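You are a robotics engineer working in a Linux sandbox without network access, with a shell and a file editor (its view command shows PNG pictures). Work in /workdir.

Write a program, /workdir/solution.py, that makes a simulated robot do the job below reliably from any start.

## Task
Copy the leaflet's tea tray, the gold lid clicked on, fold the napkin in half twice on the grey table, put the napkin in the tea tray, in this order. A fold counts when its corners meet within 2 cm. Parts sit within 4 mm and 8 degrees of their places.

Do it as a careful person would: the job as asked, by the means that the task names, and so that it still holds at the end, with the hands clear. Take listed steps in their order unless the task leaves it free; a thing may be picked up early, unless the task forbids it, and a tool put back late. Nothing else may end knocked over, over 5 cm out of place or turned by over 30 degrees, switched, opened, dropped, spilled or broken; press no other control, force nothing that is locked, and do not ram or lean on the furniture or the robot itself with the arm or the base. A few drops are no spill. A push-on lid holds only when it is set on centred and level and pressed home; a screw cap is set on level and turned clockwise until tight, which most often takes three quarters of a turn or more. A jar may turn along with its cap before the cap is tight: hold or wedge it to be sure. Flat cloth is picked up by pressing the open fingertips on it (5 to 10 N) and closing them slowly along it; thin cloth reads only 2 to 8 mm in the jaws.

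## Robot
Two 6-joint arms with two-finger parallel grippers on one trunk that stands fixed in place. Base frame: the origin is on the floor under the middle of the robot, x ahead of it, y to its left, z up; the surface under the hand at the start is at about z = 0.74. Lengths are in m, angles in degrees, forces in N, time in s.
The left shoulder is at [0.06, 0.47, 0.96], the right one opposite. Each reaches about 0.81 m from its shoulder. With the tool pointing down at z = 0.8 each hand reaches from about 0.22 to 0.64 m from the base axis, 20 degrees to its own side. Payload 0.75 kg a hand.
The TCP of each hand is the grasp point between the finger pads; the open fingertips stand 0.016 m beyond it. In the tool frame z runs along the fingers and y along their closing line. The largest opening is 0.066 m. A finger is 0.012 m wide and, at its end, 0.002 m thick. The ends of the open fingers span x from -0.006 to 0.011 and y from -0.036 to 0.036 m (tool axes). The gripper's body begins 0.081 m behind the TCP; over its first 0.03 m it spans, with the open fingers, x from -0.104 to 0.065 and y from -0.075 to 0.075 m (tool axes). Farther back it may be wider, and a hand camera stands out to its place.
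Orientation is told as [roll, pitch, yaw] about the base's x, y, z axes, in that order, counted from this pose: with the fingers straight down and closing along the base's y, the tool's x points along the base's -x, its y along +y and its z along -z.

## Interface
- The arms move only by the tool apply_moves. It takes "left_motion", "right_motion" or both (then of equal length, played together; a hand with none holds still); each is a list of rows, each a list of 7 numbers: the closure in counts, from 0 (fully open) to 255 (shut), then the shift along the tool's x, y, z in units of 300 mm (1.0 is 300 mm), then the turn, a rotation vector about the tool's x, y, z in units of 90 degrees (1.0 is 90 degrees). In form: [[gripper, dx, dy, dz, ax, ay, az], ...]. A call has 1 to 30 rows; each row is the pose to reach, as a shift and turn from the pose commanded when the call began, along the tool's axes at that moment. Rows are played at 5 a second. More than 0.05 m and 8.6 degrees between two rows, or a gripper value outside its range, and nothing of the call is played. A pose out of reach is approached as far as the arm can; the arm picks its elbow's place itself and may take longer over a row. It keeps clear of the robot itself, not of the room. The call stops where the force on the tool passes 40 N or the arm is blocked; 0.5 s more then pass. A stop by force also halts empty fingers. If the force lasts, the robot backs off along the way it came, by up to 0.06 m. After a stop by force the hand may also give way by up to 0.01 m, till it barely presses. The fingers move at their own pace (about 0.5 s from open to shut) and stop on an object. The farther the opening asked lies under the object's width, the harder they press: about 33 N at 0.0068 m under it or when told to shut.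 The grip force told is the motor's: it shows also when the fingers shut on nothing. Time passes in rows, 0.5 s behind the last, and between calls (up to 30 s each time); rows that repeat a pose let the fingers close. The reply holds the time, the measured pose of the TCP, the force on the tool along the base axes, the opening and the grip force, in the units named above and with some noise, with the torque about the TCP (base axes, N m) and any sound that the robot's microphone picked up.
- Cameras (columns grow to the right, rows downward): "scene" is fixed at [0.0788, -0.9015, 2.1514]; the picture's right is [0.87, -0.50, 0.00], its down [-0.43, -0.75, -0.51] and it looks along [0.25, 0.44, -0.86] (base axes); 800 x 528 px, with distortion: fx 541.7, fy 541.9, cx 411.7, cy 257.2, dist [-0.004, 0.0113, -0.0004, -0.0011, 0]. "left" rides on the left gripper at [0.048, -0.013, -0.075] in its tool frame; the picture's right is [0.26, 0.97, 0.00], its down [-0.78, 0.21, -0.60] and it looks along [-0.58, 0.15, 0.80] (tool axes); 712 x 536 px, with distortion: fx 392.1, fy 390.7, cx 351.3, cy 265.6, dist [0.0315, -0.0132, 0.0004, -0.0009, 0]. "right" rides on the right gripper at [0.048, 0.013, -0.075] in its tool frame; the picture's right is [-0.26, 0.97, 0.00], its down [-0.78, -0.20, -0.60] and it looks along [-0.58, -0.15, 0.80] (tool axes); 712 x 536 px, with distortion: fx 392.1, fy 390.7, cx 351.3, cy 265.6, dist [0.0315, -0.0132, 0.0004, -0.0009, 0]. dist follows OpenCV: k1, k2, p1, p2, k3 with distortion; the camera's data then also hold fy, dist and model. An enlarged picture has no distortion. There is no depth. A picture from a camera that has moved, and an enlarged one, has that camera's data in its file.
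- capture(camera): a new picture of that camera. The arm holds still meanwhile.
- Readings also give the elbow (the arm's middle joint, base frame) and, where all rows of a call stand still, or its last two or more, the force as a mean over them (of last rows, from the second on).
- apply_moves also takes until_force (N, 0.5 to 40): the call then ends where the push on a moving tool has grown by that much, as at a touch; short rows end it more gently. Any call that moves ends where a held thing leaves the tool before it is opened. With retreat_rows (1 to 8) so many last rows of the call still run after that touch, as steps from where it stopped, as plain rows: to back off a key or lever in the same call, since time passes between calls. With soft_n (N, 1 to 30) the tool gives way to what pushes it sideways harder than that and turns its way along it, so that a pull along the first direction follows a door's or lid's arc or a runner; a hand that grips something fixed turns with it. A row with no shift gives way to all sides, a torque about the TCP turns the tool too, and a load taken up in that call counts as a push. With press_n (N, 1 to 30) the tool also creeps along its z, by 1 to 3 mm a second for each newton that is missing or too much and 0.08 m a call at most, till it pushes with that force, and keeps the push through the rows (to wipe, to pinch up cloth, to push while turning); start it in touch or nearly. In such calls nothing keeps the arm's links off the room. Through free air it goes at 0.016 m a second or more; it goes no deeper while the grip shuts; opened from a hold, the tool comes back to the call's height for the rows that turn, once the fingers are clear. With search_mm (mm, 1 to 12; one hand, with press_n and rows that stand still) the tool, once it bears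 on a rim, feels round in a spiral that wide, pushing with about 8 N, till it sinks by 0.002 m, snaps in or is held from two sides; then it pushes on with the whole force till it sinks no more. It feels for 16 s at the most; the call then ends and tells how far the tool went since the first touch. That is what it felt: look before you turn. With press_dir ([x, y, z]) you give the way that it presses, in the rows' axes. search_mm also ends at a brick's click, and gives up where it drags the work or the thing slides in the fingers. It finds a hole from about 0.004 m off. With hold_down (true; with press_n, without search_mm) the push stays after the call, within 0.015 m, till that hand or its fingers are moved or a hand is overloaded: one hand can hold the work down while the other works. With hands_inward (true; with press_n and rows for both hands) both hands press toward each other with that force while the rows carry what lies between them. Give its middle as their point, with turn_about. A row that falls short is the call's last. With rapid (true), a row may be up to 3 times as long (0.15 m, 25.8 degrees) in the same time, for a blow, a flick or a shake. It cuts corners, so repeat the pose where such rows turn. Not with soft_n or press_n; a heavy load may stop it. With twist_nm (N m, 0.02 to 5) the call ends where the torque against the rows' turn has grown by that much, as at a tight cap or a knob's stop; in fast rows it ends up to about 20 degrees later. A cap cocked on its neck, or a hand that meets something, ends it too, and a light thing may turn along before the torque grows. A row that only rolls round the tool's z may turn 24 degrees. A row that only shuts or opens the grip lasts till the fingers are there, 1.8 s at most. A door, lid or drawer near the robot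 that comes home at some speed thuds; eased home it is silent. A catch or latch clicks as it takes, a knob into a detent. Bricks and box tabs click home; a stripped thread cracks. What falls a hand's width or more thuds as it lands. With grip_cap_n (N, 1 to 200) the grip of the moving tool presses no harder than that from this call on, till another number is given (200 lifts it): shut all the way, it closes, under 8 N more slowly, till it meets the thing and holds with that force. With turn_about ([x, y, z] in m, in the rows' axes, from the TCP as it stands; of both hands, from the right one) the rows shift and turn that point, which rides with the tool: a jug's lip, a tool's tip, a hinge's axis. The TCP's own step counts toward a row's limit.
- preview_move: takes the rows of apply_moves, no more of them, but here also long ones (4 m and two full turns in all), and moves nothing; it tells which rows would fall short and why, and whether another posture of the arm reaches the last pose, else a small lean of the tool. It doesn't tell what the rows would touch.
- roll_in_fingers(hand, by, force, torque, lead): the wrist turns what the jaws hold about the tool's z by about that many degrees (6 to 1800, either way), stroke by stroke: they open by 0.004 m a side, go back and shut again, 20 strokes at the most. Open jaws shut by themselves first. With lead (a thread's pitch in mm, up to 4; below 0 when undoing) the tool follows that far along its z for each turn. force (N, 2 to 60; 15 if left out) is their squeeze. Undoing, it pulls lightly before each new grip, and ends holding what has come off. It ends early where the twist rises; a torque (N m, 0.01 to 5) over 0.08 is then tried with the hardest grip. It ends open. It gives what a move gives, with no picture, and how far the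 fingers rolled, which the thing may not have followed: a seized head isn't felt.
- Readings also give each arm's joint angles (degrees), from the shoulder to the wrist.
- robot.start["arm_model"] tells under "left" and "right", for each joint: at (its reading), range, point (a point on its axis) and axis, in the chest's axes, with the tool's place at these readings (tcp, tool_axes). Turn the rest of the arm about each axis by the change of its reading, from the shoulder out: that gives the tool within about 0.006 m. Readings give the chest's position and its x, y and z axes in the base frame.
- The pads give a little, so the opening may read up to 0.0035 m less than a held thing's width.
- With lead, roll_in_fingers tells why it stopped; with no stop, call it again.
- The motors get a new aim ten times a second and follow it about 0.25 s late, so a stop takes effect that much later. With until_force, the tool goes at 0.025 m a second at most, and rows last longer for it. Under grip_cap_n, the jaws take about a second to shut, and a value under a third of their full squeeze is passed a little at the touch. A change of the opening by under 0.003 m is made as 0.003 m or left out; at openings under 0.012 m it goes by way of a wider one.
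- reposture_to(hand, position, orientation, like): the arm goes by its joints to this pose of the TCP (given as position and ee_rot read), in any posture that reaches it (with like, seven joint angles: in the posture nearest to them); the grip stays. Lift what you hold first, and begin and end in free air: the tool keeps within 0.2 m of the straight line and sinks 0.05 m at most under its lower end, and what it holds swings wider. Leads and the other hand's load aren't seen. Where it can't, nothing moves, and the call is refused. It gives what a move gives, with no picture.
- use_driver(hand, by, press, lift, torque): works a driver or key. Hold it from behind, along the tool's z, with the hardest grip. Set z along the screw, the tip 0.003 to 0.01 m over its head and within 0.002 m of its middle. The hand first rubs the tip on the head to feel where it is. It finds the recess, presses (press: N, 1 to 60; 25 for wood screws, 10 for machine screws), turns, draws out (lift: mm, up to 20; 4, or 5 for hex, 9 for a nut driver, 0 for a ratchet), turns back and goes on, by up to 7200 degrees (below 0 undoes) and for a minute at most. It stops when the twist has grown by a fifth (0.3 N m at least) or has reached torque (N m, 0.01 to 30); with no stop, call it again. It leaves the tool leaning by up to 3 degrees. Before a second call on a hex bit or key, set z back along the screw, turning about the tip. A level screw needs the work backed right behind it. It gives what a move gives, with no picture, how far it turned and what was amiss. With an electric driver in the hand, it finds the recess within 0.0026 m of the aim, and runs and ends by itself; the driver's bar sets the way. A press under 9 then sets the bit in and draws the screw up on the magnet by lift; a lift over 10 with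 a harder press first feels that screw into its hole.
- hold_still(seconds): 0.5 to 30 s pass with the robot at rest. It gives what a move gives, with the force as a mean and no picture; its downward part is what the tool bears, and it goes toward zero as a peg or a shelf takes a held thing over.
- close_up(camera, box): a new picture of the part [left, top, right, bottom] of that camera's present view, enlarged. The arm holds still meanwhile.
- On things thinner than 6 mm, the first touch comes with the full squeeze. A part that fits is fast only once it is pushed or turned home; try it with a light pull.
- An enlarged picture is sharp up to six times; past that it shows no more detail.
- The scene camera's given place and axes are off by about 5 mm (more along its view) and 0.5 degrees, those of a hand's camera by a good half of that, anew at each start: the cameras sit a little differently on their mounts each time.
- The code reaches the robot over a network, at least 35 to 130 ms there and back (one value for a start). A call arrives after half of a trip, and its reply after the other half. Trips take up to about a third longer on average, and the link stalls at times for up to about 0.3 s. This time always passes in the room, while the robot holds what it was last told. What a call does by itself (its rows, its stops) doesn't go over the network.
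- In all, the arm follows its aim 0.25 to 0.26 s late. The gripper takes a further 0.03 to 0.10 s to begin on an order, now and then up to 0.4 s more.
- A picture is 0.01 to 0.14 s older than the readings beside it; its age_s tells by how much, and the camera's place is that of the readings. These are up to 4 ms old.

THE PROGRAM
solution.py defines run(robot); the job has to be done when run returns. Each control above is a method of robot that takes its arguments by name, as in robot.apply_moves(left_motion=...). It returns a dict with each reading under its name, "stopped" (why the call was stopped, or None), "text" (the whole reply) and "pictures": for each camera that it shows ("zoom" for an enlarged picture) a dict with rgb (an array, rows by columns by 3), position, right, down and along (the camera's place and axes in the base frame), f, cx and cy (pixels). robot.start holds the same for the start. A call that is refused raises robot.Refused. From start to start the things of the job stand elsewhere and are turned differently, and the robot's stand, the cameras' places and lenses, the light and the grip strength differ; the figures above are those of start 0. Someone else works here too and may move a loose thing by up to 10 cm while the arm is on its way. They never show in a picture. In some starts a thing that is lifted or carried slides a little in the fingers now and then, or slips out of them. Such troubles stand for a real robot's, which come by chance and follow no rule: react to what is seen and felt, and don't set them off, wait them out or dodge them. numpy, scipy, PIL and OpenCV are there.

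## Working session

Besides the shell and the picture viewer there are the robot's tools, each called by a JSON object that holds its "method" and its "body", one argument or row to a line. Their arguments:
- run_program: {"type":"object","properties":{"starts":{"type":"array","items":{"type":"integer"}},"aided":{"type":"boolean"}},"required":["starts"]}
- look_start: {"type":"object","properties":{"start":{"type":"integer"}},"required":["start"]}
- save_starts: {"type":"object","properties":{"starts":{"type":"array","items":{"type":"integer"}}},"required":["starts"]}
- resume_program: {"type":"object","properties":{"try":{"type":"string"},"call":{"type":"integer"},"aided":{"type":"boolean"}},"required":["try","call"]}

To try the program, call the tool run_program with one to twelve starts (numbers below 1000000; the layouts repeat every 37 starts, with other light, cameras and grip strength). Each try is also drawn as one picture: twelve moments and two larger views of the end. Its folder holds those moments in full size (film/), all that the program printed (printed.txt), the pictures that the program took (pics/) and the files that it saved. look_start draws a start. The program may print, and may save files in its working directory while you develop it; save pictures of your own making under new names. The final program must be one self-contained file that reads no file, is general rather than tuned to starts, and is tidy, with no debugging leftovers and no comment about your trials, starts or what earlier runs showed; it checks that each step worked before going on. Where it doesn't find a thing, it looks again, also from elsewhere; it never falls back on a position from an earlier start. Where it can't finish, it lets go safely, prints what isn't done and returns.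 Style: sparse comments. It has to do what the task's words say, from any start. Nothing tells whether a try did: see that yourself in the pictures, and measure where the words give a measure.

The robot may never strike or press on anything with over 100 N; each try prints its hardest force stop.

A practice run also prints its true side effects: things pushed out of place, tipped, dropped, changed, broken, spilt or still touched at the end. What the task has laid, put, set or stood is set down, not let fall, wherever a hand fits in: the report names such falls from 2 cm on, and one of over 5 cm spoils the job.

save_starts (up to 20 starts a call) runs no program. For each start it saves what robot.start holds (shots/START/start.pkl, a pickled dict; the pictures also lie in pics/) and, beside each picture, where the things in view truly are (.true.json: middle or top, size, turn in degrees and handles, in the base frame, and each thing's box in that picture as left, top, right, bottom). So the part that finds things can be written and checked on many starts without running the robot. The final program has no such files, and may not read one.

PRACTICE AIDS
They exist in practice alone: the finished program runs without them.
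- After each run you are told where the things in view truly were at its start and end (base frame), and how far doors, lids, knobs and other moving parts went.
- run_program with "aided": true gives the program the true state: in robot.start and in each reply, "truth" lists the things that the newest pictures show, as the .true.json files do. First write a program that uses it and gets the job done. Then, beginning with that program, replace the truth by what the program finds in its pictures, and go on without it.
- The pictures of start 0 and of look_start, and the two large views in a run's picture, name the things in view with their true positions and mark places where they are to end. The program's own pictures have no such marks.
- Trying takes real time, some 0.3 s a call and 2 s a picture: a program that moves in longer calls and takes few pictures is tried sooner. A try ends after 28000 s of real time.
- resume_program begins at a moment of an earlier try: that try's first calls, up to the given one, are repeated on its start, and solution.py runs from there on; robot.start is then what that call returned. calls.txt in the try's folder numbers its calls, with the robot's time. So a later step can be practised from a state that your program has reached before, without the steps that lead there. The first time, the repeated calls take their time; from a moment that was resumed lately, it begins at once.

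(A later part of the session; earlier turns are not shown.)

```bash
cd /workdir && cat dev/util.py src/e_cloth.py dev/rec.py
```

```text
def truth(robot,name): return [t for t in robot.truth if t['name']==name]
def zoom_at(robot,P,half):
    p=robot.start['pictures']['scene']; q=np.array([p['right'],p['down'],p['along']])@(np.array(P)-p['position'])
    c=q[:2]/q[2]*p['f']+[p['cx'],p['cy']]; h=max(half/q[2]*p['f'],44)
    c=np.clip(c,[1.5*h,h],[800-1.5*h,528-h])
    return robot.close_up(camera='scene',box=[int(c[0]-1.5*h),int(c[1]-h),int(c[0]+1.5*h),int(c[1]+h)])
def say(A,tag): LOG(tag,A.side,'tips',np.round((A.pose()[0]+A.pose()[1]@PINCH)*1000).tolist(),'open',A.read('opening'),'F',A.read('wrist_force'),'roll %.1f'%np.degrees(A.pose()[1][2,1]))
def nap(robot,tag):
    t=truth(robot,'napkin')
    if t: LOG(tag,(np.array(t[0]['own_corners'])*1000).astype(int).tolist(),t[0].get('lies_open'),t[0].get('top_z'),{k:v for k,v in t[0].items() if k not in('name','centre','corners','own_corners','lies_open','top_z','box')})
def prepare(robot):
    b=Bench(robot); robot.bench=b; b.begin(robot.start)
    b.park(b.right)
    for pt,sw in (((.38,-.12),-10),):
        b.travel(b.left,b.view_pose(b.left,at(pt,.74),.33,sw)); v=b.left.look(); f=v.fit_tray(b.tray.place,b.tray.axes,[.012,.012,.006,.02,.02,.03])
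        if f.share>.55 and f.count>80: b.tray.seen(v,f); b.calibrate()
        LOG('left sees tray',round(f.share,2),f.count)
    return b
LAYOUTS={0: [0.337, 0.706, 0.357, -0.218], 1: [0.383, 0.282, 0.285, -0.044], 2: [0.38, 0.452, 0.287, -0.018], 3: [0.279, 0.757, 0.284, -0.046], 4: [0.343, 0.239, 0.342, -0.083], 5: [0.309, 0.173, 0.34, -0.089], 6: [0.373, 0.188, 0.339, -0.097], 7: [0.354, 0.223, 0.284, -0.049], 8: [0.399, 0.237, 0.283, -0.051], 9: [0.244, 0.777, 0.283, -0.054], 10: [0.37, 0.194, 0.347, -0.059], 11: [0.317, 0.157, 0.268, -0.109], 12: [0.338, 0.34, 0.348, -0.044], 13: [0.395, 0.221, 0.348, -0.051], 14: [0.339, 0.701, 0.418, -0.235], 15: [0.345, 0.694, 0.267, -0.111], 16: [0.341, 0.7, 0.318, -0.153], 17: [0.318, 0.726, 0.333, -0.118], 18: [0.359, 0.214, 0.285, -0.041], 19: [0.46, 0.352, 0.339, -0.098], 20: [0.416, 0.328, 0.287, -0.024], 21: [0.352, 0.274, 0.346, -0.061], 22: [0.334, 0.252, 0.337, -0.104], 23: [0.359, 0.213, 0.344, -0.078], 24: [0.406, 0.316, 0.349, -0.041], 25: [0.398, 0.306, 0.35, -0.033], 26: [0.377, 0.179, 0.333, -0.116], 27: [0.365, 0.204, 0.33, -0.127], 28: [0.372, 0.191, 0.267, -0.111], 29: [0.357, 0.217, 0.344, -0.072], 30: [0.334, 0.253, 0.339, -0.095], 31: [0.381, 0.17, 0.324, -0.141], 32: [0.392, 0.359, 0.347, -0.054], 33: [0.343, 0.694, 0.392, -0.244], 34: [0.359, 0.288, 0.287, -0.028], 35: [0.286, 0.752, 0.279, -0.074], 36: [0.364, 0.205, 0.274, -0.091]}
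def which(robot): return min(LAYOUTS,key=lambda i:norm(np.array(robot.start['left_position'][:2]+robot.start['right_position'][:2])-LAYOUTS[i]))
def tips(arm): p,a=arm.pose(); return p+a@PINCH
def go(arms,stops,step=.02):
    now={a:(tips(a),a.pose()[1]) for a in arms}; poses={a:[] for a in arms}
    for k,stop in enumerate(stops):
        rot={a:turn_vector(stop[a][1]@now[a][1].T) for a in arms}
        n=int(max(max(norm(stop[a][0]-now[a][0])/step,np.degrees(norm(rot[a]))/4) for a in arms))+1
        sh=np.arange(1,n+1)/n
        if k==len(stops)-1: sh=np.r_[sh[:-1],1-.4/n,1-.1/n,1]
        for a in arms:
            for s in sh:
                ax=turn(s*rot[a])@now[a][1]; p=now[a][0]+s*(stop[a][0]-now[a][0])-ax@PINCH
                if not a.reaches(p,ax): LOG('   out of reach',a.side,(p*1000).round(),round(a.span(p,ax),3),np.degrees(inverse(a.side,p,ax)).round())
                poses[a].append(a.drawn_in(p,ax))
        now=stop
    return play({a:a.aims_for(poses[a]) for a in arms})
def corners_from(N,arm,cs,mid):
    o=Outline(N.bench); o.add(arm.look()); out=[]
    for c in cs:
        near=o.rim[norm(o.rim-c)<.05]; f=None
        if len(near):
            f=near[np.argmax(near@(c-mid))]
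            if norm(f-c)>.04 or np.any(norm(o.unseen-f)<.008): f=None
        LOG('  corner',None if f is None else ((f-c)*1000).round()); out.append(c if f is None else f)
    return np.array(out)
def gaps(robot,tag):
    t=truth(robot,'napkin')
    if t and 'own_corners' in t[0]:
        k=np.array(t[0]['own_corners'])*1000; LOG(tag,'GAPS',[(k[j]-k[i]).round().astype(int).tolist() for i,j in((0,3),(1,2),(0,1),(3,2))],'open',t[0].get('lies_open'),'top',t[0].get('top_z'))
def pinch(robot,P,AX,op,force,shift=None):
    arms=list(P)
    for a in arms: a.open_to(op)
    go(arms,[{a:(at(P[a],CLOTH_Z+.03),AX[a]) for a in arms},{a:(at(P[a],CLOTH_Z+.009),AX[a]) for a in arms}],.015)
    for a in arms: a.settle(at(P[a],CLOTH_Z+.008)-AX[a]@PINCH,AX[a],.002,2); say(a,'over')
    rows={}
    for a in arms:
        rows[a.side+'_motion']=[[float(a.grip+(255-a.grip)*t),*(AX[a].T@(np.zeros(3) if shift is None else shift)*t/.3).tolist(),0,0,0] for t in np.r_[[0]*8,np.linspace(0,1,14),1,1,1]]; a.grip=255.
    arms[0].note(robot.apply_moves(**rows,press_n=force,press_dir=unit(sum(AX[a].T@-UP for a in arms)).round(3).tolist()))
    for a in arms: a.guess_aim(); say(a,'pinched')
    go(arms,[{a:(at(P[a]+(0 if shift is None else shift[:2]),CLOTH_Z+.025),AX[a]) for a in arms}],.008)
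    for a in arms: a.resync(); say(a,'lifted')
def release(arms):
    for w in (.012,.025,.04,.055):
        for a in arms: a.open_to(w)
        play({a:[a.aim] for a in arms})
SCENES={12:(-0.3769,1.0848),49:(0.3934,-0.9767),86:(-0.6427,0.8131),123:(0.0127,-1.225),160:(-0.4568,0.7088),197:(0.0865,-1.0333),234:(0.0844,-0.0973),271:(0.0328,0.0136)}
def which12(robot):
    if 'scene' not in robot.start['pictures']: return 49
    return min(SCENES,key=lambda i:norm(np.array(robot.start['pictures']['scene']['position'][:2])-SCENES[i]))
def own(robot):
    t=truth(robot,'napkin'); return np.array(t[0]['own_corners']) if t and 'own_corners' in t[0] else None
def tilted(a,T,ax,d):
    """axes tilted about the hand line as little as reach needs"""
    n=np.cross(UP,at(d,0))
    for t in sorted(range(-60,61,3),key=abs):
        r=turn(n*np.radians(t))@ax
        if a.reaches(T-r@PINCH,r,.004):
            if t: LOG("   tilted",a.side,t)
            return T,r
    return T,ax

LEN=.343
def squeeze(robot,arms,A,D,w0,w1,force,still=7,rows=14,rollto=0.,sh=.5):
    """press and change the opening from w0 to w1; the finger on the +D side stays"""
    pd=unit(sum(A[a].T@-UP for a in arms)).round(3).tolist(); n=np.cross(UP,D); t0=0
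    for _ in range(4):
        ts=np.r_[[t0]*still,np.linspace(t0,1,max(int(rows*(1-t0)),2)),1,1]
        ang=lambda t:np.radians(rollto)*min(2*t,1)
        R={a.side+'_motion':[[float(255*(1-(w0+(w1-w0)*t)/.066)),*(A[a].T@D*(w0-w1)*sh*(t-t0)/.3).tolist(),*(A[a].T@-n*(ang(t)-ang(t0))/(np.pi/2)).tolist()] for t in ts] for a in arms}
        r=arms[0].note(robot.apply_moves(**R,press_n=force,press_dir=pd))
        if 'out of reach' in r['text']: LOG('   SHORT',[l for l in r['text'].split('\n') if 'out of reach' in l])
        if not r['stopped']: break
        t0=ts[min(int(r['stopped'].split('row ')[1].split()[0]),len(ts))-1]; still=2
    for a in arms: a.open_to(w1); a.guess_aim()
def pinch4(robot,E,AX,d,e,op,force,roll=0.,rollto=0.,sh=.5):
    arms=list(E); D=at(d,0); n=np.cross(UP,D)
    A={a:turn(-n*np.radians(roll))@AX[a] for a in arms}
    P={a:E[a]+d*(e+op/2) for a in arms}
    for a in arms: a.open_to(op)
    go(arms,[{a:(at(P[a],CLOTH_Z+.025),A[a]) for a in arms},{a:(at(P[a],CLOTH_Z+.011),A[a]) for a in arms}],.015)
    for a in arms: a.settle(at(P[a],CLOTH_Z+.010)-A[a]@PINCH,A[a],.0015,2)
    squeeze(robot,arms,A,D,op,0,force,rollto=rollto,sh=sh)
    info={a:'d %d z %d roll %.1f'%(1000*(tips(a)[:2]-E[a])@d,1000*tips(a)[2],np.degrees(np.arcsin(a.pose()[1][2,1]*np.sign(a.pose()[1][:,1]@D)))) for a in arms}
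    T={a:tips(a)[:2] for a in arms}
    go(arms,[{a:(at(T[a],CLOTH_Z+.02),AX[a]) for a in arms}],.008)
    for a in arms: a.resync()
    go(arms,[{a:(at(T[a]+.015*d,CLOTH_Z+.06),AX[a]) for a in arms}],.012)
    for a in arms:
        a.look(); k=own(robot); t=tips(a)
        rel=[] if k is None else [[int(1000*(c-t)@D),int(1000*(c-t)@n),int(1000*(c-t)[2])] for c in k if norm((c-t)[:2])<.11]
        LOG('PINCH',a.side,'e %.0f roll %.1f+%.0f op %.0f F %.0f |'%(e*1000,roll,rollto,op*1000,force),info[a],'| open',a.read('opening'),rel)
    return T
def unpinch(robot,T,AX,d,op,force,mode='press',tilt=15):
    arms=list(T); D=at(d,0); n=np.cross(UP,D); lean=lambda a,t:turn(n*np.radians(t))@AX[a]
    go(arms,[{a:(at(T[a]-.006*d,CLOTH_Z+.032),lean(a,tilt)) for a in arms}],.01)
    if mode=='press':
        go(arms,[{a:(at(T[a]-.002*d,CLOTH_Z+.018),lean(a,tilt)) for a in arms},{a:(at(T[a],CLOTH_Z+.008),AX[a]) for a in arms}],.008)
        for a in arms: a.look()
        nap(robot,'  down')
        squeeze(robot,arms,AX,D,0,op,force,still=5,rows=10)
    else:
        for a in arms: a.look()
        for a in arms: a.open_to(.066)
        play({a:[a.aim] for a in arms})
    for a in arms: a.look(); say(a,'  unpinched')
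    nap(robot,'  unpinched')
    go(arms,[{a:(at(tips(a),CLOTH_Z+.04),AX[a]) for a in arms}],.012)
    for a in arms: a.open_to(.066); a.resync()
def zlay(robot,N,arms,off,AX,O,d,g,tag,side=.02):
    D=at(d,0); n=np.cross(UP,D)[:2]; hang=LEN-g; base={a:O+off[a]*n for a in arms}
    def pose(s,z): return {a:tilted(a,at(base[a]+s*d,.74+z),AX[a],d) for a in arms}
    go(arms,[pose(-.015,hang+.025)],.015)
    arms[0].look(); nap(robot,tag+' hang')
    go(arms,[pose(.02,hang+.003),pose(.06,hang-.025),pose(.125,hang-.095)],.012)
    low={}
    for a in arms:
        s=np.sign(off[a]); want=base[a]+s*side*n
        o=Outline(N.bench); o.add(arms[a is arms[0]].look()); near=o.rim[norm(o.rim-want)<.06]
        f=near[np.argmax(near@(s*n-d))] if len(near) else want
        un=bool(len(o.unseen) and np.any(norm(o.unseen-f)<.006))
        LOG('  low corner',a.side,(f*1000).round(),'off',((f-want)*1000).round(),'unseen',un); low[a]=want if un else f
    nap(robot,tag+' look')
    go(arms,[pose(LEN/2+.035,hang-LEN/2-.012)],.012)
    w=unit(low[arms[1]]-low[arms[0]])*np.sign(off[arms[1]]); m=(low[arms[0]]+low[arms[1]])/2
    base={a:m+off[a]*w for a in arms}; H=LEN/2-g; d=np.array([w[1],-w[0]])
    go(arms,[pose(g+H*.7,H*.8),pose(g+H*.3,H*.55)],.012)
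    return {a:base[a]+g*d for a in arms},d


CLOTH_Z, CELL = TABLE_Z + 0.002, 0.002
CLOTH_AREA = (0.12, -0.68), (0.82, 0.42)


class Outline:
    """The napkin's outline on the table, gathered from pictures."""

    def __init__(self, bench):
        self.bench, self.votes, self.points = bench, 0, None
        self.rim, self.unseen = np.zeros((0, 2)), np.zeros((0, 2))

    def add(self, view, z=CLOTH_Z):
        self.points, colours, shown = view.from_above(z, *CLOTH_AREA, CELL)
        tones = np.log((colours + 5) / (view.arm.grey + 5))
        cloth = (tones[..., 0] - tones[..., 2] > 0.5) & (tones[..., 0] - tones[..., 1] > 0.1)
        tray = self.bench.tray
        rays = unit(view.eye - self.points)
        on_tray = [np.all(abs((self.points + rays * lift / rays[..., 2:] - tray.place) @ tray.axes[:, :2]) < TRAY_HALF + 0.004, 2)
                   for lift in (0, TRAY_HEIGHT)]
        cloth &= ~on_tray[0] & ~on_tray[1]
        shown &= rays[..., 2] > 0.5
        self.votes = self.votes + np.where(cloth, 1, -1) * shown * (rays[..., 2] / norm(view.eye - self.points)) ** 3
        blobs = cv2.morphologyEx((self.votes > 0).astype(np.uint8), cv2.MORPH_OPEN, np.ones((3, 3)))
        contours = cv2.findContours(blobs, cv2.RETR_EXTERNAL, cv2.CHAIN_APPROX_NONE)[0]
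        contours = [c for c in contours if self.points[c[:, 0, 1], c[:, 0, 0], 0].min() < 0.62]
        if contours:
            columns, rows = max(contours, key=cv2.contourArea)[:, 0].T
            self.rim = self.points[rows, columns, :2]
            self.unseen = self.rim[cv2.dilate((self.votes == 0).astype(np.uint8), np.ones((5, 5)))[rows, columns] > 0]

    def corners(self):
        """Near right, far right, far left and near left."""
        angle = np.radians((cv2.minAreaRect(self.rim.astype(np.float32))[2] + 45) % 90 - 45)
        diagonals = box_corners((-1, -1), (1, 1)) @ about_z(angle)[:2, :2].T
        return self.rim[np.argmax(self.rim @ diagonals.T, 0)]


class Napkin:
    def __init__(self, bench):
        self.bench, self.left, self.right = bench, bench.left, bench.right

    def survey(self, points):
        """Looks at the given points, then wherever the outline is still unseen."""
        outline, points = Outline(self.bench), list(points)
        for _ in range(8):
            if not points:
                if len(outline.rim) and len(outline.unseen) < 6:
                    return outline
                near = (norm(outline.unseen[:, None] - outline.unseen) < 0.08).sum(1)
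                points = [outline.unseen[np.argmax(near)]] if len(near) else [np.random.uniform((0.3, -0.2), (0.6, 0.2))]
            point = at(points.pop(0), CLOTH_Z)
            arm, other = self.bench.arms[::1 if point[1] > 0 else -1]
            self.bench.park(other)
            arm.open_to(FULL_OPENING)
            poses = (self.bench.view_pose(arm, point, distance, swivel) for distance in (0.36, 0.25) for swivel in (0, 30, -30))
            self.bench.travel(arm, next(pose for pose in poses if pose))
            outline.add(arm.look())
        raise Trouble("the napkin was not found")

    def see_corner(self, arm, corner, outward):
        """The corner's place, from a close look."""
        outline = Outline(self.bench)
        outline.add(arm.look())
        near = outline.rim[norm(outline.rim - corner) < 0.05]
        if len(near):
            found = near[np.argmax(near @ outward)]
            if norm(found - corner) < 0.04 and not np.any(norm(outline.unseen - found) < 0.008):
                return found
        return None

    def pinch(self, arm, point, axes, opening=0.05, force=7):
        """Presses the open fingertips on the cloth and closes them slowly."""
        tips = at(point, CLOTH_Z + 0.007) - axes @ PINCH
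        arm.open_to(opening)
        arm.move((tips + 0.02 * UP, axes), (tips, axes), step=0.015)
        arm.settle(tips, axes, 0.002, 2)
        rows = [[grip] + [0] * 6 for grip in np.r_[[arm.grip] * 7, np.linspace(arm.grip, 255, 14), 255, 255].tolist()]
        arm.grip = 255.0
        arm.feel(rows, press_n=force, press_dir=(axes.T @ -UP).tolist())
        return arm.read("opening")


import pickle, traceback
def LOG(*a): print(*a)
class Recorder:
    def __init__(s,robot):
        s.r=robot; s.start=robot.start; s.Refused=robot.Refused; s.last=dict(robot.start); s.log=[]; s.truth=robot.start.get('truth'); s.n=0; s.bench=None
        s.add('start',{},robot.start)
    def add(s,name,kw,r):
        d=dict(r); d['pictures']={c:dict(p,rgb=cv2.imencode('.png',p['rgb'])[1].tobytes()) for c,p in (r.get('pictures') or {}).items()}
        if s.bench: d['arms']={a.side:(a.bias.copy(),a.camera,a.grey,a.held and (a.held.kind.name,a.held.local)) for a in s.bench.arms}
        d['n']=s.n
        s.log.append((name,kw,d,{k:v for k,v in s.last.items() if k not in('pictures','text','truth','arm_model')}))
    def __getattr__(s,name):
        def f(**kw):
            s.n+=1
            r=getattr(s.r,name)(**kw); s.add(name,kw,r)
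            if 'left_position' in r: s.last=r
            if r.get('truth'): s.truth=r['truth']
            if r.get('stopped'): LOG('   call',s.n,'STOPPED',r['stopped'])
            for x in r.get('text','').split('\n'):
                if 'out of reach' in x or 'leant' in x: LOG('   call',s.n,'SHORT',x)
            for k in r:
                if 'sound' in k or 'heard' in k: LOG('   call',s.n,k,r[k])
            return r
        return f
    def mark(s,tag,data): s.log.append(('mark',tag,{'data':data},{}))
    def save(s): pickle.dump(s.log,open('log.pkl','wb'))
def run(robot):
    global LOG
    rec=Recorder(robot); out=open('log.txt','w')
    def LOG(*a): print('[%d %.0f]'%(rec.n,rec.last['time']),*a,file=out,flush=True)
    try: main(rec)
    except Exception: LOG(traceback.format_exc()); print(traceback.format_exc()[-600:])
    finally: rec.save()
```

```bash
cd /workdir && cat src/b_see.py
```

```text
class Kind:
    """A round part. In mm: its profile (radius, height), its rings (radius, height, dip toward the eye) and the height
    of the fingertips on it. Then the limits of its top's looks, as View.looks gives them."""

    def __init__(self, name, profile, rings, grasp, looks):
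        self.name, self.looks = name, np.array(looks)
        self.radii, self.heights = np.array(profile).T / 1000
        self.rings = np.array(rings) / 1000
        self.height, self.radius = self.heights[-1], self.radii.max()
        self.grasp = grasp / 1000
        self.width = 2 * self.radius_at(self.grasp + np.arange(0, 0.012, 0.001)).max()

    def radius_at(self, heights):
        return np.interp(heights, self.heights, self.radii)

    def depth(self, place, axis, points):
        """How deep points lie in the part; below 0 outside it."""
        offsets = points - place
        z = offsets @ axis
        r = np.sqrt(np.maximum((offsets ** 2).sum(-1) - z ** 2, 0))
        return np.minimum(self.radius_at(z) - r, np.minimum(z, self.height - z))

    def hides(self, place, axis, points, eye, margin):
        rays = unit(eye - points)
        nearest = ((place + axis * self.height / 2 - points) * rays).sum(-1)
        steps = np.clip(nearest[:, None] + np.linspace(-0.045, 0.045, 46), 0.001, norm(eye - points)[:, None])
        return self.depth(place, axis, points[:, None] + steps[..., None] * rays[:, None]).max(1) > -margin

    def edges(self, place, axes, eye):
        axis = axes[:, 2]
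        height = (eye - place) @ axis
        out = eye - place - height * axis
        u = unit(out)
        v = np.cross(axis, u)
        a = np.linspace(0, 2 * np.pi, 48, endpoint=False)[:, None]
        points = [r * (np.cos(a) * u + np.sin(a) * v) + (z - sag * np.cos(a)) * axis for r, z, sag in self.rings]
        tangents = [np.cos(a) * v - np.sin(a) * u] * len(points)
        z = np.arange(0.003, self.height - 0.003, 0.0002)
        r, slope = self.radius_at(z), (self.radius_at(z + 0.002) - self.radius_at(z - 0.002)) / 0.004
        cosine = np.clip((r + slope * (height - z)) / (norm(out) + 1e-9), -1, 1)
        run = np.cumsum(np.hypot(r * np.gradient(np.arccos(cosine)), 0.0002 * norm(unit(eye - place) @ axes[:, :2]))) // 0.003
        keep = (np.diff(run, prepend=0) > 0) & (abs(cosine) < 1) & (abs(slope) < 0.42)
        z, r, slope, cosine = (x[keep, None] for x in (z, r, slope, cosine))
        for side in (1, -1):
            outward = cosine * u + side * np.sqrt(1 - cosine ** 2) * v
            points.append(r * outward + z * axis)
            tangents.append(axis + slope * outward)
        points, tangents = place + np.vstack(points), np.vstack(tangents)
        seen = ~self.hides(place, axis, points, eye, -0.0007)
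        return points[seen], tangents[seen]


CUP = Kind("cup", [(20, 0), (21, 1), (21.5, 12), (23.3, 20), (26.6, 31), (27, 40), (26.9, 53), (26, 54)],
           [(27, 53.5, 0), (23.8, 53.6, 0.1), (21.1, 0.7, -0.4)],
           34, [(-0.35, 0), (-0.35, -0.06), (-1.3, 0.1), (-2.2, -0.5)])
POT = Kind("honey pot", [(20, 0), (20.9, 1), (21.2, 12), (22.7, 18), (25.8, 32), (25.1, 45), (19.5, 63), (20.7, 74), (20.3, 75)],
           [(20.9, 74.3, 0.1), (17.8, 74.7, 0.6), (20.5, 0.7, -0.4)],
           31, [(0.01, 0.15), (-0.17, -0.01), (-1.2, 0.45), (-2.2, -0.5)])
CADDY = Kind("caddy", [(25, 0), (25, 56), (23.3, 56.1), (23.3, 66), (22.5, 67)],
             [(23, 66, -0.6), (20.4, 67.2, 0.3), (24.9, 56, 0.3), (24.9, 0.4, -0.4)],
             38, [(0.15, 0.4), (-0.45, -0.18), (-1.7, -0.6), (-2.2, 0)])
GOLD_LID = Kind("gold lid", [(26, 0), (25.9, 15), (25, 16)],
                [(25, 15.8, 0), (25.8, 0.2, 0.2)],
                7.5, [(-0.05, 0.4), (-1.2, -0.2), (-0.6, 0.9), (-0.5, 0.2)])
POT_LID = Kind("pot lid", [(14, 0), (14, 6.9), (22.5, 7), (22.5, 9.5), (7.1, 12.5), (7.5, 19), (7.9, 26), (5, 29)],
               [(22.8, 8.4, 0.5)],
               16, [(-0.1, 0.12), (-0.1, 0.09), (0.14, 0.9), (-0.55, 0.15)])
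STRAINER = Kind("strainer", [(16.5, 0), (22.5, 25.9), (28.5, 26), (28.5, 29)],
                [(28.4, 28.9, 0), (21.6, 29, 0), (16, 0.3, -0.3)],
                21, [(-0.04, 0.12), (-0.045, 0.09), (-0.85, 0.2), (-1.15, 0.05)])
PARTS = [CUP, CUP, STRAINER, POT, CADDY, POT_LID, GOLD_LID]

TABLE_Z, TRAY_HEIGHT, SOCKET_DEPTH = 0.74, 0.018, 0.012
TRAY_TINT = np.array([0.7, 0.6, -0.5])
TRAY_HALF = np.array([0.16, 0.15])
BASIN = np.array([[-0.153, -0.143], [0.066, 0.143]])
SOCKETS = np.array([[0.113, 0.105, 0.0225], [0.113, 0.035, 0.0225], [0.113, -0.035, 0.0225], [0.113, -0.105, 0.026]])


def box_corners(low, high):
    return np.array([[low[0], low[1]], [high[0], low[1]], [high[0], high[1]], [low[0], high[1]]])


def tray_edges(place, axes, eye):
    """The tray's outline, basin and sockets, each running with the bright wood on its left."""
    eye = axes.T @ (eye - place)
    points, tangents = [], []
    for corners, outer in ((box_corners(-TRAY_HALF, TRAY_HALF), True), (box_corners(*BASIN)[::-1], False)):
        for a, b in zip(corners, np.roll(corners, -1, 0)):
            side_shows = outer and cross(b - a, eye[:2] - a) < 0
            line = a + np.linspace(0.02, 0.98, 56)[:, None] * (b - a)
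            points.append(np.c_[line, np.full(56, 0 if side_shows else TRAY_HEIGHT)])
            tangents.append(np.tile(at(unit(b - a), 0), (56, 1)))
    a = np.linspace(0, 2 * np.pi, 40, endpoint=False)
    for x, y, r in SOCKETS:
        points.append(np.c_[x + r * np.cos(a), y + r * np.sin(a), 0 * a + TRAY_HEIGHT])
        tangents.append(np.c_[np.sin(a), -np.cos(a), 0 * a])
    return place + np.vstack(points) @ axes.T, np.vstack(tangents) @ axes.T


def finger_edges(opening):
    """The fingers' outline in the tool frame, running with the finger on its right."""
    tip_back, tip_front = np.array([-1.23, -0.1, 15]), np.array([8.55, -0.1, 15])
    lines = [(tip_back, tip_front, 8, 0.15, 0.85), ([8.55, 2.27, 15], [15.73, 17.03, -20], 20, 0.04, 0.75),
             ([-17.39, 4.37, -30], tip_back, 24, 0, 0.96)]
    points, tangents = [], []
    for side in (1, -1):
        for a, b, count, begin, end in lines:
            a, b = ((np.array(p) / 1000 + [0, opening / 2, 0]) * [1, side, 1] for p in (a, b))
            points.append(a + np.linspace(begin, end, count)[:, None] * (b - a))
            tangents.append(np.tile(unit(b - a) * side, (count, 1)))
    return np.vstack(points), np.vstack(tangents)


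class Fit:
    """Where a model's edges lie in a picture, and what share of them was found there."""

    def __init__(self, place, axes, share=0.0, count=0, in_view=0.0):
        self.place, self.axes, self.share, self.count, self.in_view = place, axes, share, count, in_view
        self.axis = axes[:, 2]


class View:
    """A picture of a hand's camera, without its distortion, placed by the arm's calibration."""

    FINGER = np.array([[-1.2, -0.1, 15], [8.6, -0.1, 15], [8.6, 2.3, 15], [14.5, 14.5, -14], [21, 29, -40], [5, 45, -60],
                       [-28.2, 7.4, -60]]) / 1000

    def __init__(self, picture, arm):
        self.arm, self.joints, self.opening = arm, arm.joints(), arm.read("opening")
        self.f, self.centre = picture["f"], np.array([picture["cx"], picture["cy"]])
        lens = np.array([[self.f, 0, picture["cx"]], [0, self.f, picture["cy"]], [0, 0, 1]])
        given = lens * [[1, 1, 1], [1, picture.get("fy", self.f) / self.f, 1], [1, 1, 1]]
        size = picture["rgb"].shape[1::-1]
        maps = cv2.initUndistortRectifyMap(given, np.array(picture.get("dist", [0] * 5), float), None, lens, size, cv2.CV_32FC1)
        rgb = cv2.remap(picture["rgb"], *maps, cv2.INTER_CUBIC, borderMode=cv2.BORDER_REPLICATE)
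        self.rgb = cv2.GaussianBlur(rgb.astype(np.float32), (0, 0), 0.8)
        self.update()

    def update(self):
        self.tool = forward(self.arm.side, self.joints + self.arm.bias)
        self.eye, self.axes = compose(self.tool, self.arm.camera)
        hidden = np.zeros(self.rgb.shape[:2], np.uint8)
        for side in (1, -1):
            corners = (self.FINGER + [0, self.opening / 2, 0]) * [1, side, 1]
            cv2.fillPoly(hidden, [np.round(self.project(self.tool[0] + corners @ self.tool[1].T)).astype(np.int32)], 1)
        self.clear = cv2.dilate(hidden, np.ones((9, 9), np.uint8)) == 0
        self.clear[:3] = self.clear[-3:] = self.clear[:, :3] = self.clear[:, -3:] = False

    def project(self, points):
        local = (points - self.eye) @ self.axes
        return np.clip(local[..., :2] / np.maximum(local[..., 2:], 0.003) * self.f + self.centre, -9000, 9000)

    def sample(self, pixels):
        flat = pixels.reshape(len(pixels), -1, 2).astype(np.float32)
        return cv2.remap(self.rgb, flat, None, cv2.INTER_LINEAR, borderMode=cv2.BORDER_REPLICATE).reshape(*pixels.shape[:-1], 3)

    def shows(self, pixels):
        spots = np.clip(np.round(pixels).astype(int), 0, np.array(self.clear.shape[::-1]) - 1)
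        return self.clear[spots[..., 1], spots[..., 0]]

    def unhidden(self, points, things, margin=0.002):
        seen = self.shows(self.project(points))
        for thing in things:
            if seen.any():
                seen[seen] = ~thing.kind.hides(thing.place, thing.axis, points[seen], self.eye, margin)
        return seen

    def steps_across(self, pixels, normals, reach, tint):
        """Edge strength (0 to 1) at half-pixel steps along the normals, and each peak's exact offset."""
        offsets = np.arange(-2 * reach - 3, 2 * reach + 4) / 2
        spots = pixels[:, None] + offsets[:, None] * normals[:, None]
        along = normals[:, None, ::-1] * [1, -1]
        before, after = self.sample(spots - 1.5 * along), self.sample(spots + 1.5 * along)
        colours = (before + after + self.sample(spots)) / 3
        change = colours[:, 4:] - colours[:, :-4]
        size = norm(change) if tint is None else np.maximum(change @ tint, 0)
        left, middle, right = size[:, :-2], size[:, 1:-1], size[:, 2:]
        peak = (middle >= left) & (middle > right) & self.shows(spots[:, 3:-3])
        contrast = np.maximum(middle - 0.8 * norm(after - before)[:, 3:-3], 0) / (colours[:, 3:-3].mean(2) + 60)
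        exact = offsets[3:-3] + 0.25 * (left - right) / np.minimum(left - 2 * middle + right, -1e-6)
        return peak * contrast ** 2 / (contrast ** 2 + 0.045 ** 2), exact

    def fit(self, edges, place, axes, spread, things=(), tint=None, pivot=0.0):
        """Lays a model's edges on the picture's: a random search within the spread (3 shifts, 3 turns), then least squares."""
        spread, change = np.array(spread, float), np.zeros(6)
        middle = place + pivot * axes[:, 2]
        draws = np.random.default_rng(0).normal(size=(2500, 6)) * spread
        draws[0] = 0
        for scale in (1, 0.5, 0.25, 0.1, 0, 0, 0, 0):
            rotation = turn(change[3:])
            fit = Fit(middle + change[:3] + rotation @ (place - middle), rotation @ axes)
            points, tangents = edges(fit.place, fit.axes, self.eye)
            seen = self.unhidden(points, things)
            if seen.sum() < 12:
                return fit
            points, tangents = points[seen], tangents[seen]
            pixels = self.project(points)
            normals = unit(self.project(points + 1e-4 * tangents) - pixels)[:, ::-1] * [1, -1]
            moves = [*np.eye(3), *(np.cross(e, points - middle - change[:3]) for e in np.eye(3))]
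            slopes = np.array([((self.project(points + 1e-5 * m) - pixels) * normals).sum(1) for m in moves]).T / 1e-5
            if scale:
                shifts = (scale * draws @ slopes.T).astype(np.float32)
                reach = int(min(2.5 * shifts.std(0).max(), 90)) + 3
                strength = self.steps_across(pixels, normals, reach, tint)[0]
                slack = max(0.22 * shifts.std(), 0.7)
                soft = strength.copy()
                for k in range(1, int(4 * slack) + 1):
                    near = strength * np.exp(-(k / 2 / slack) ** 2 / 2)
                    soft[:, k:] = np.maximum(soft[:, k:], near[:, :-k])
                    soft[:, :-k] = np.maximum(soft[:, :-k], near[:, k:])
                soft[:, [0, -1]] = 0
                scores = soft[np.arange(len(points)), np.clip(np.round(2 * (shifts + reach)).astype(int), 0, 4 * reach)].mean(1)
                change += scale * draws[np.argmax(scores - 0.006 * (((change + scale * draws) / (spread + 1e-9)) ** 2).sum(1))]
            else:
                strength, exact = self.steps_across(pixels, normals, 3, tint)
                best = np.arange(len(points)), np.argmax(strength * np.exp(-(np.arange(-6, 7) / 5) ** 2), 1)
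                strength, misses = strength[best], np.clip(exact[best], -4, 4)
                weights = 0.5 * strength / (1 + (misses / 0.8) ** 2)
                prior = np.diag(1 / (spread + 1e-6) ** 2)
                change += np.linalg.solve(slopes.T * weights @ slopes + prior, slopes.T @ (weights * misses) - prior @ change)
        fit.share, fit.count, fit.in_view = np.mean(strength * np.exp(-(misses / 1.5) ** 2)), len(points), seen.mean()
        return fit

    def fit_part(self, kind, place, axis, spread, things=()):
        return self.fit(kind.edges, place, axes_about(axis), spread, things, pivot=kind.rings[0][1])

    def fit_tray(self, place, axes, spread, things=()):
        return self.fit(tray_edges, place, axes, spread, things, TRAY_TINT)

    def fit_camera(self):
        """The camera's pose in the tool frame, from where the open fingers lie in the picture."""
        points, tangents = finger_edges(self.opening)
        self.clear[3:-3, 3:-3] = True
        fit = self.fit(lambda place, axes, eye: (place + points @ axes.T, tangents @ axes.T), *self.tool,
                       [0.003] * 3 + [0.004] * 3, tint=np.full(3, 0.6), pivot=-0.075)
        return relative((fit.place, fit.axes), (self.eye, self.axes)), fit.share

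    def from_above(self, z, low, high, cell):
        """The picture laid on a level plane: the plane's points, their colours and which of them show."""
        x, y = np.meshgrid(np.arange(low[0], high[0], cell), np.arange(low[1], high[1], cell))
        points = np.dstack([x, y, np.full_like(x, z)])
        pixels = self.project(points)
        return points, self.sample(pixels), self.shows(pixels)

    def likely_places(self, outlines, z, low, high, cell, blur, count):
        """Where on a level plane the picture's edges best follow one of the outlines (points and tangents about 0)."""
        border = max(abs(points).max() for points, _ in outlines) + cell
        points, colours, shown = self.from_above(z, np.subtract(low, border), np.add(high, border), cell)
        gy, gx = np.gradient(np.log(colours + 40), axis=(0, 1))
        energy = (gx ** 2 + gy ** 2).sum(2) + 0.025 ** 2
        fields = [cv2.GaussianBlur(f / energy * shown, (0, 0), blur / cell) for f in ((gy ** 2 - gx ** 2).sum(2), -2 * (gx * gy).sum(2))]
        half, scores = int(border / cell) + 1, []
        for outline, tangents in outlines:
            columns, rows = (np.round(outline[:, :2] / cell).astype(int) + half).T
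            angles, score = 2 * np.arctan2(tangents[:, 1], tangents[:, 0]), 0
            for field, weights in zip(fields, (np.cos(angles), np.sin(angles))):
                kernel = np.zeros((2 * half + 1, 2 * half + 1), np.float32)
                np.add.at(kernel, (rows, columns), weights / len(outline))
                score = score + cv2.filter2D(field.astype(np.float32), -1, kernel, borderType=cv2.BORDER_CONSTANT)
            scores.append(score * np.all((points[..., :2] >= low) & (points[..., :2] <= high), 2))
        best = np.max(scores, 0)
        peaks = np.argwhere((best > 0.08) & (best >= cv2.dilate(best, np.ones((13, 13), np.uint8))))
        peaks = sorted(map(tuple, peaks), key=lambda peak: -best[peak])[:count]
        return [(points[peak], np.argmax([score[peak] for score in scores])) for peak in peaks]

    def likely_parts(self, kind, low, high, count):
        a = np.linspace(0, 2 * np.pi, 120, endpoint=False)
        radius, height, _ = kind.rings[0]
        rings = [(np.c_[np.cos(a), np.sin(a)] * radius * scale, np.c_[-np.sin(a), np.cos(a)]) for scale in (0.88, 0.94, 1, 1.06)]
        return [p - height * UP for p, _ in self.likely_places(rings, TABLE_Z + height, low, high, 0.0015, 0.001, count)]

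    def note_grey(self):
        """Keeps the table's colour, as this camera shows it."""
        _, colours, shown = self.from_above(TABLE_Z, (0.31, -0.42), (0.66, 0.52), 0.004)
        colours = colours[shown & (np.ptp(colours, axis=2) < 0.3 * colours.max(2)) & (colours.min(2) > 60)]
        if len(colours) > 900:
            self.arm.greys.append(np.median(colours, 0))
            self.arm.grey = np.median(self.arm.greys, 0)

    def colours_on(self, fit, radii, height):
        a, r = (g.ravel()[:, None] for g in np.meshgrid(np.linspace(0, 6.1, 30), radii))
        pixels = self.project(fit.place + r * (np.cos(a) * fit.axes[:, 0] + np.sin(a) * fit.axes[:, 1]) + height * fit.axis)
        pixels = pixels[self.shows(pixels)]
        return self.sample(pixels) if len(pixels) else np.zeros((1, 3))

    def looks(self, kind, fit):
        """The top's log red/green, blue/green and brightness against the table, and its darkest tenth against its rim."""
        radius, height, _ = kind.rings[0]
        top, rim = self.colours_on(fit, radius * np.linspace(0.15, 0.7, 5), height), self.colours_on(fit, [radius - 0.0014], height)
        red, green, blue = np.log((np.median(top, 0) + 5) / (self.arm.grey + 5))
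        return np.array([red - green, blue - green, green, np.log((np.percentile(top.mean(1), 10) + 5) / (np.median(rim.mean(1)) + 5))])

    def resembles(self, kind, fit):
        looks = self.looks(kind, fit)
        return bool(np.all((looks > kind.looks[:, 0]) & (looks < kind.looks[:, 1])))

    def find_parts(self, kinds, low, high, doubt, things=()):
        """The upright parts within an area, best first; doubt is how far the camera's tilt may be off."""
        found = []
        for kind in kinds:
            for place in self.likely_parts(kind, low, high, 3 + int(9 * norm(np.subtract(high, low)))):
                if self.resembles_roughly(kind, place):
                    depth = 0.003 + 0.7 * doubt * norm(place - self.eye)
                    fit = self.fit_part(kind, place, UP, [0.004, 0.004, depth, doubt, doubt, 0], things)
                    fit.kind, fit.score = kind, fit.share + 0.0008 * fit.count - 0.02 * ((fit.place[2] - TABLE_Z) / depth) ** 2
                    if fit.share > 0.48 and fit.score > 0.55 and fit.in_view > 0.55 and self.resembles(kind, fit):
                        found.append(fit)
        kept = []
        for fit in sorted(found, key=lambda fit: -fit.score):
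            top = fit.place + fit.kind.rings[0][1] * fit.axis
            if all(norm(np.cross(unit(top - self.eye), other.place + other.kind.rings[0][1] * other.axis - self.eye)) > 0.025 for other in kept):
                kept.append(fit)
        return kept

    def resembles_roughly(self, kind, place):
        looks = self.looks(kind, Fit(place, np.eye(3)))[:2]
        return np.all((looks > kind.looks[:2, 0] - 0.1) & (looks < kind.looks[:2, 1] + 0.1))

    def find_tray(self, doubt):
        yaws = np.radians(np.arange(-24, 25, 6))
        outlines = [tray_edges(np.zeros(3), about_z(yaw), UP) for yaw in yaws]
        spread = [0.008, 0.008, 0.3 * doubt, doubt, doubt, 0.04]
        fits = [self.fit_tray(at(place, TABLE_Z), about_z(yaws[i]), spread)
                for place, i in self.likely_places(outlines, TABLE_Z + TRAY_HEIGHT, (0.3, -0.7), (0.7, 0), 0.003, 0.005, 5)]
        return max(fits, key=lambda fit: (fit.share - 0.4) * fit.count, default=None)


class Thing:
    """A part or the tray at one resting place, with every look that the hands have had at it there."""

    def __init__(self, kind, z=TABLE_Z):
        self.kind, self.z, self.looks = kind, z, []
        self.mark = np.array([0, 0, kind.rings[0][1] if kind else TRAY_HEIGHT])
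        self.place, self.axes, self.axis = np.zeros(3), np.eye(3), UP

    def seen(self, view, fit):
        self.looks.append((view.arm, view.joints, relative(view.tool, (fit.place + fit.axes @ self.mark, fit.axes))))
        self.place, self.axes, self.axis = fit.place, fit.axes, fit.axis

    def last_seen(self):
        """Its pose by the last look alone: right for that hand, near where it looked from."""
        arm, joints, local = self.looks[-1]
        place, axes = compose(forward(arm.side, joints + arm.bias), local)
        return place - (axes @ self.mark if self.kind is None else self.mark), axes


def calibrate(arms, things):
    """Finds the joints' offsets with which all looks at each thing agree and put it level at its known height."""
    things = [thing for thing in things if thing.looks]
    for sweep in range(4):
        size = 12 + 3 * len(things)
        normal, pull = np.diag([1 / BIAS_SPREAD ** 2] * 12 + [1e-3] * (size - 12)), np.zeros(size)
        pull[:12] = -np.concatenate([arm.bias for arm in arms]) / BIAS_SPREAD ** 2
        for k, thing in enumerate(things):
            yaw = np.arctan2(thing.axes[1, 0], thing.axes[0, 0])
            for arm, joints, local in thing.looks:
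                tool = forward(arm.side, joints + arm.bias)
                (place, axes), (eye, _) = compose(tool, local), compose(tool, arm.camera)
                points, pivots = joint_axes(arm.side, joints + arm.bias)
                slopes, first = np.zeros((6, size)), 6 * arms.index(arm)
                slopes[:, first:first + 6] = np.c_[np.cross(pivots, place - points), pivots].T
                slopes[[0, 1, 5], 12 + 3 * k + np.arange(3)] = -1
                miss = np.r_[place - at(thing.place, thing.z + thing.mark[2]), turn_vector(axes @ about_z(-yaw))]
                distance, ray = norm(place - eye), unit(place - eye)
                across = 0.001 + 0.005 * distance
                weights = np.zeros((6, 6))
                weights[:3, :3] = np.linalg.inv(across ** 2 * np.eye(3) + np.outer(ray, ray) * (0.05 * distance ** 2) ** 2 * bool(thing.kind))
                weights[3:, 3:] = np.eye(3) / 0.007 ** 2 * (thing.kind is None)
                weights /= 1 + (miss @ weights @ miss / 12 if sweep else 0)
                normal += slopes.T @ weights @ slopes
                pull -= slopes.T @ weights @ miss
        change = np.linalg.solve(normal, pull)
        for i, arm in enumerate(arms):
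            arm.bias = arm.bias + change[6 * i:6 * i + 6]
        for thing, (x, y, yaw) in zip(things, change[12:].reshape(-1, 3)):
            thing.place, thing.axis = at(thing.place[:2] + [x, y], thing.z), UP
            thing.axes = about_z(np.arctan2(thing.axes[1, 0], thing.axes[0, 0]) + yaw)
```

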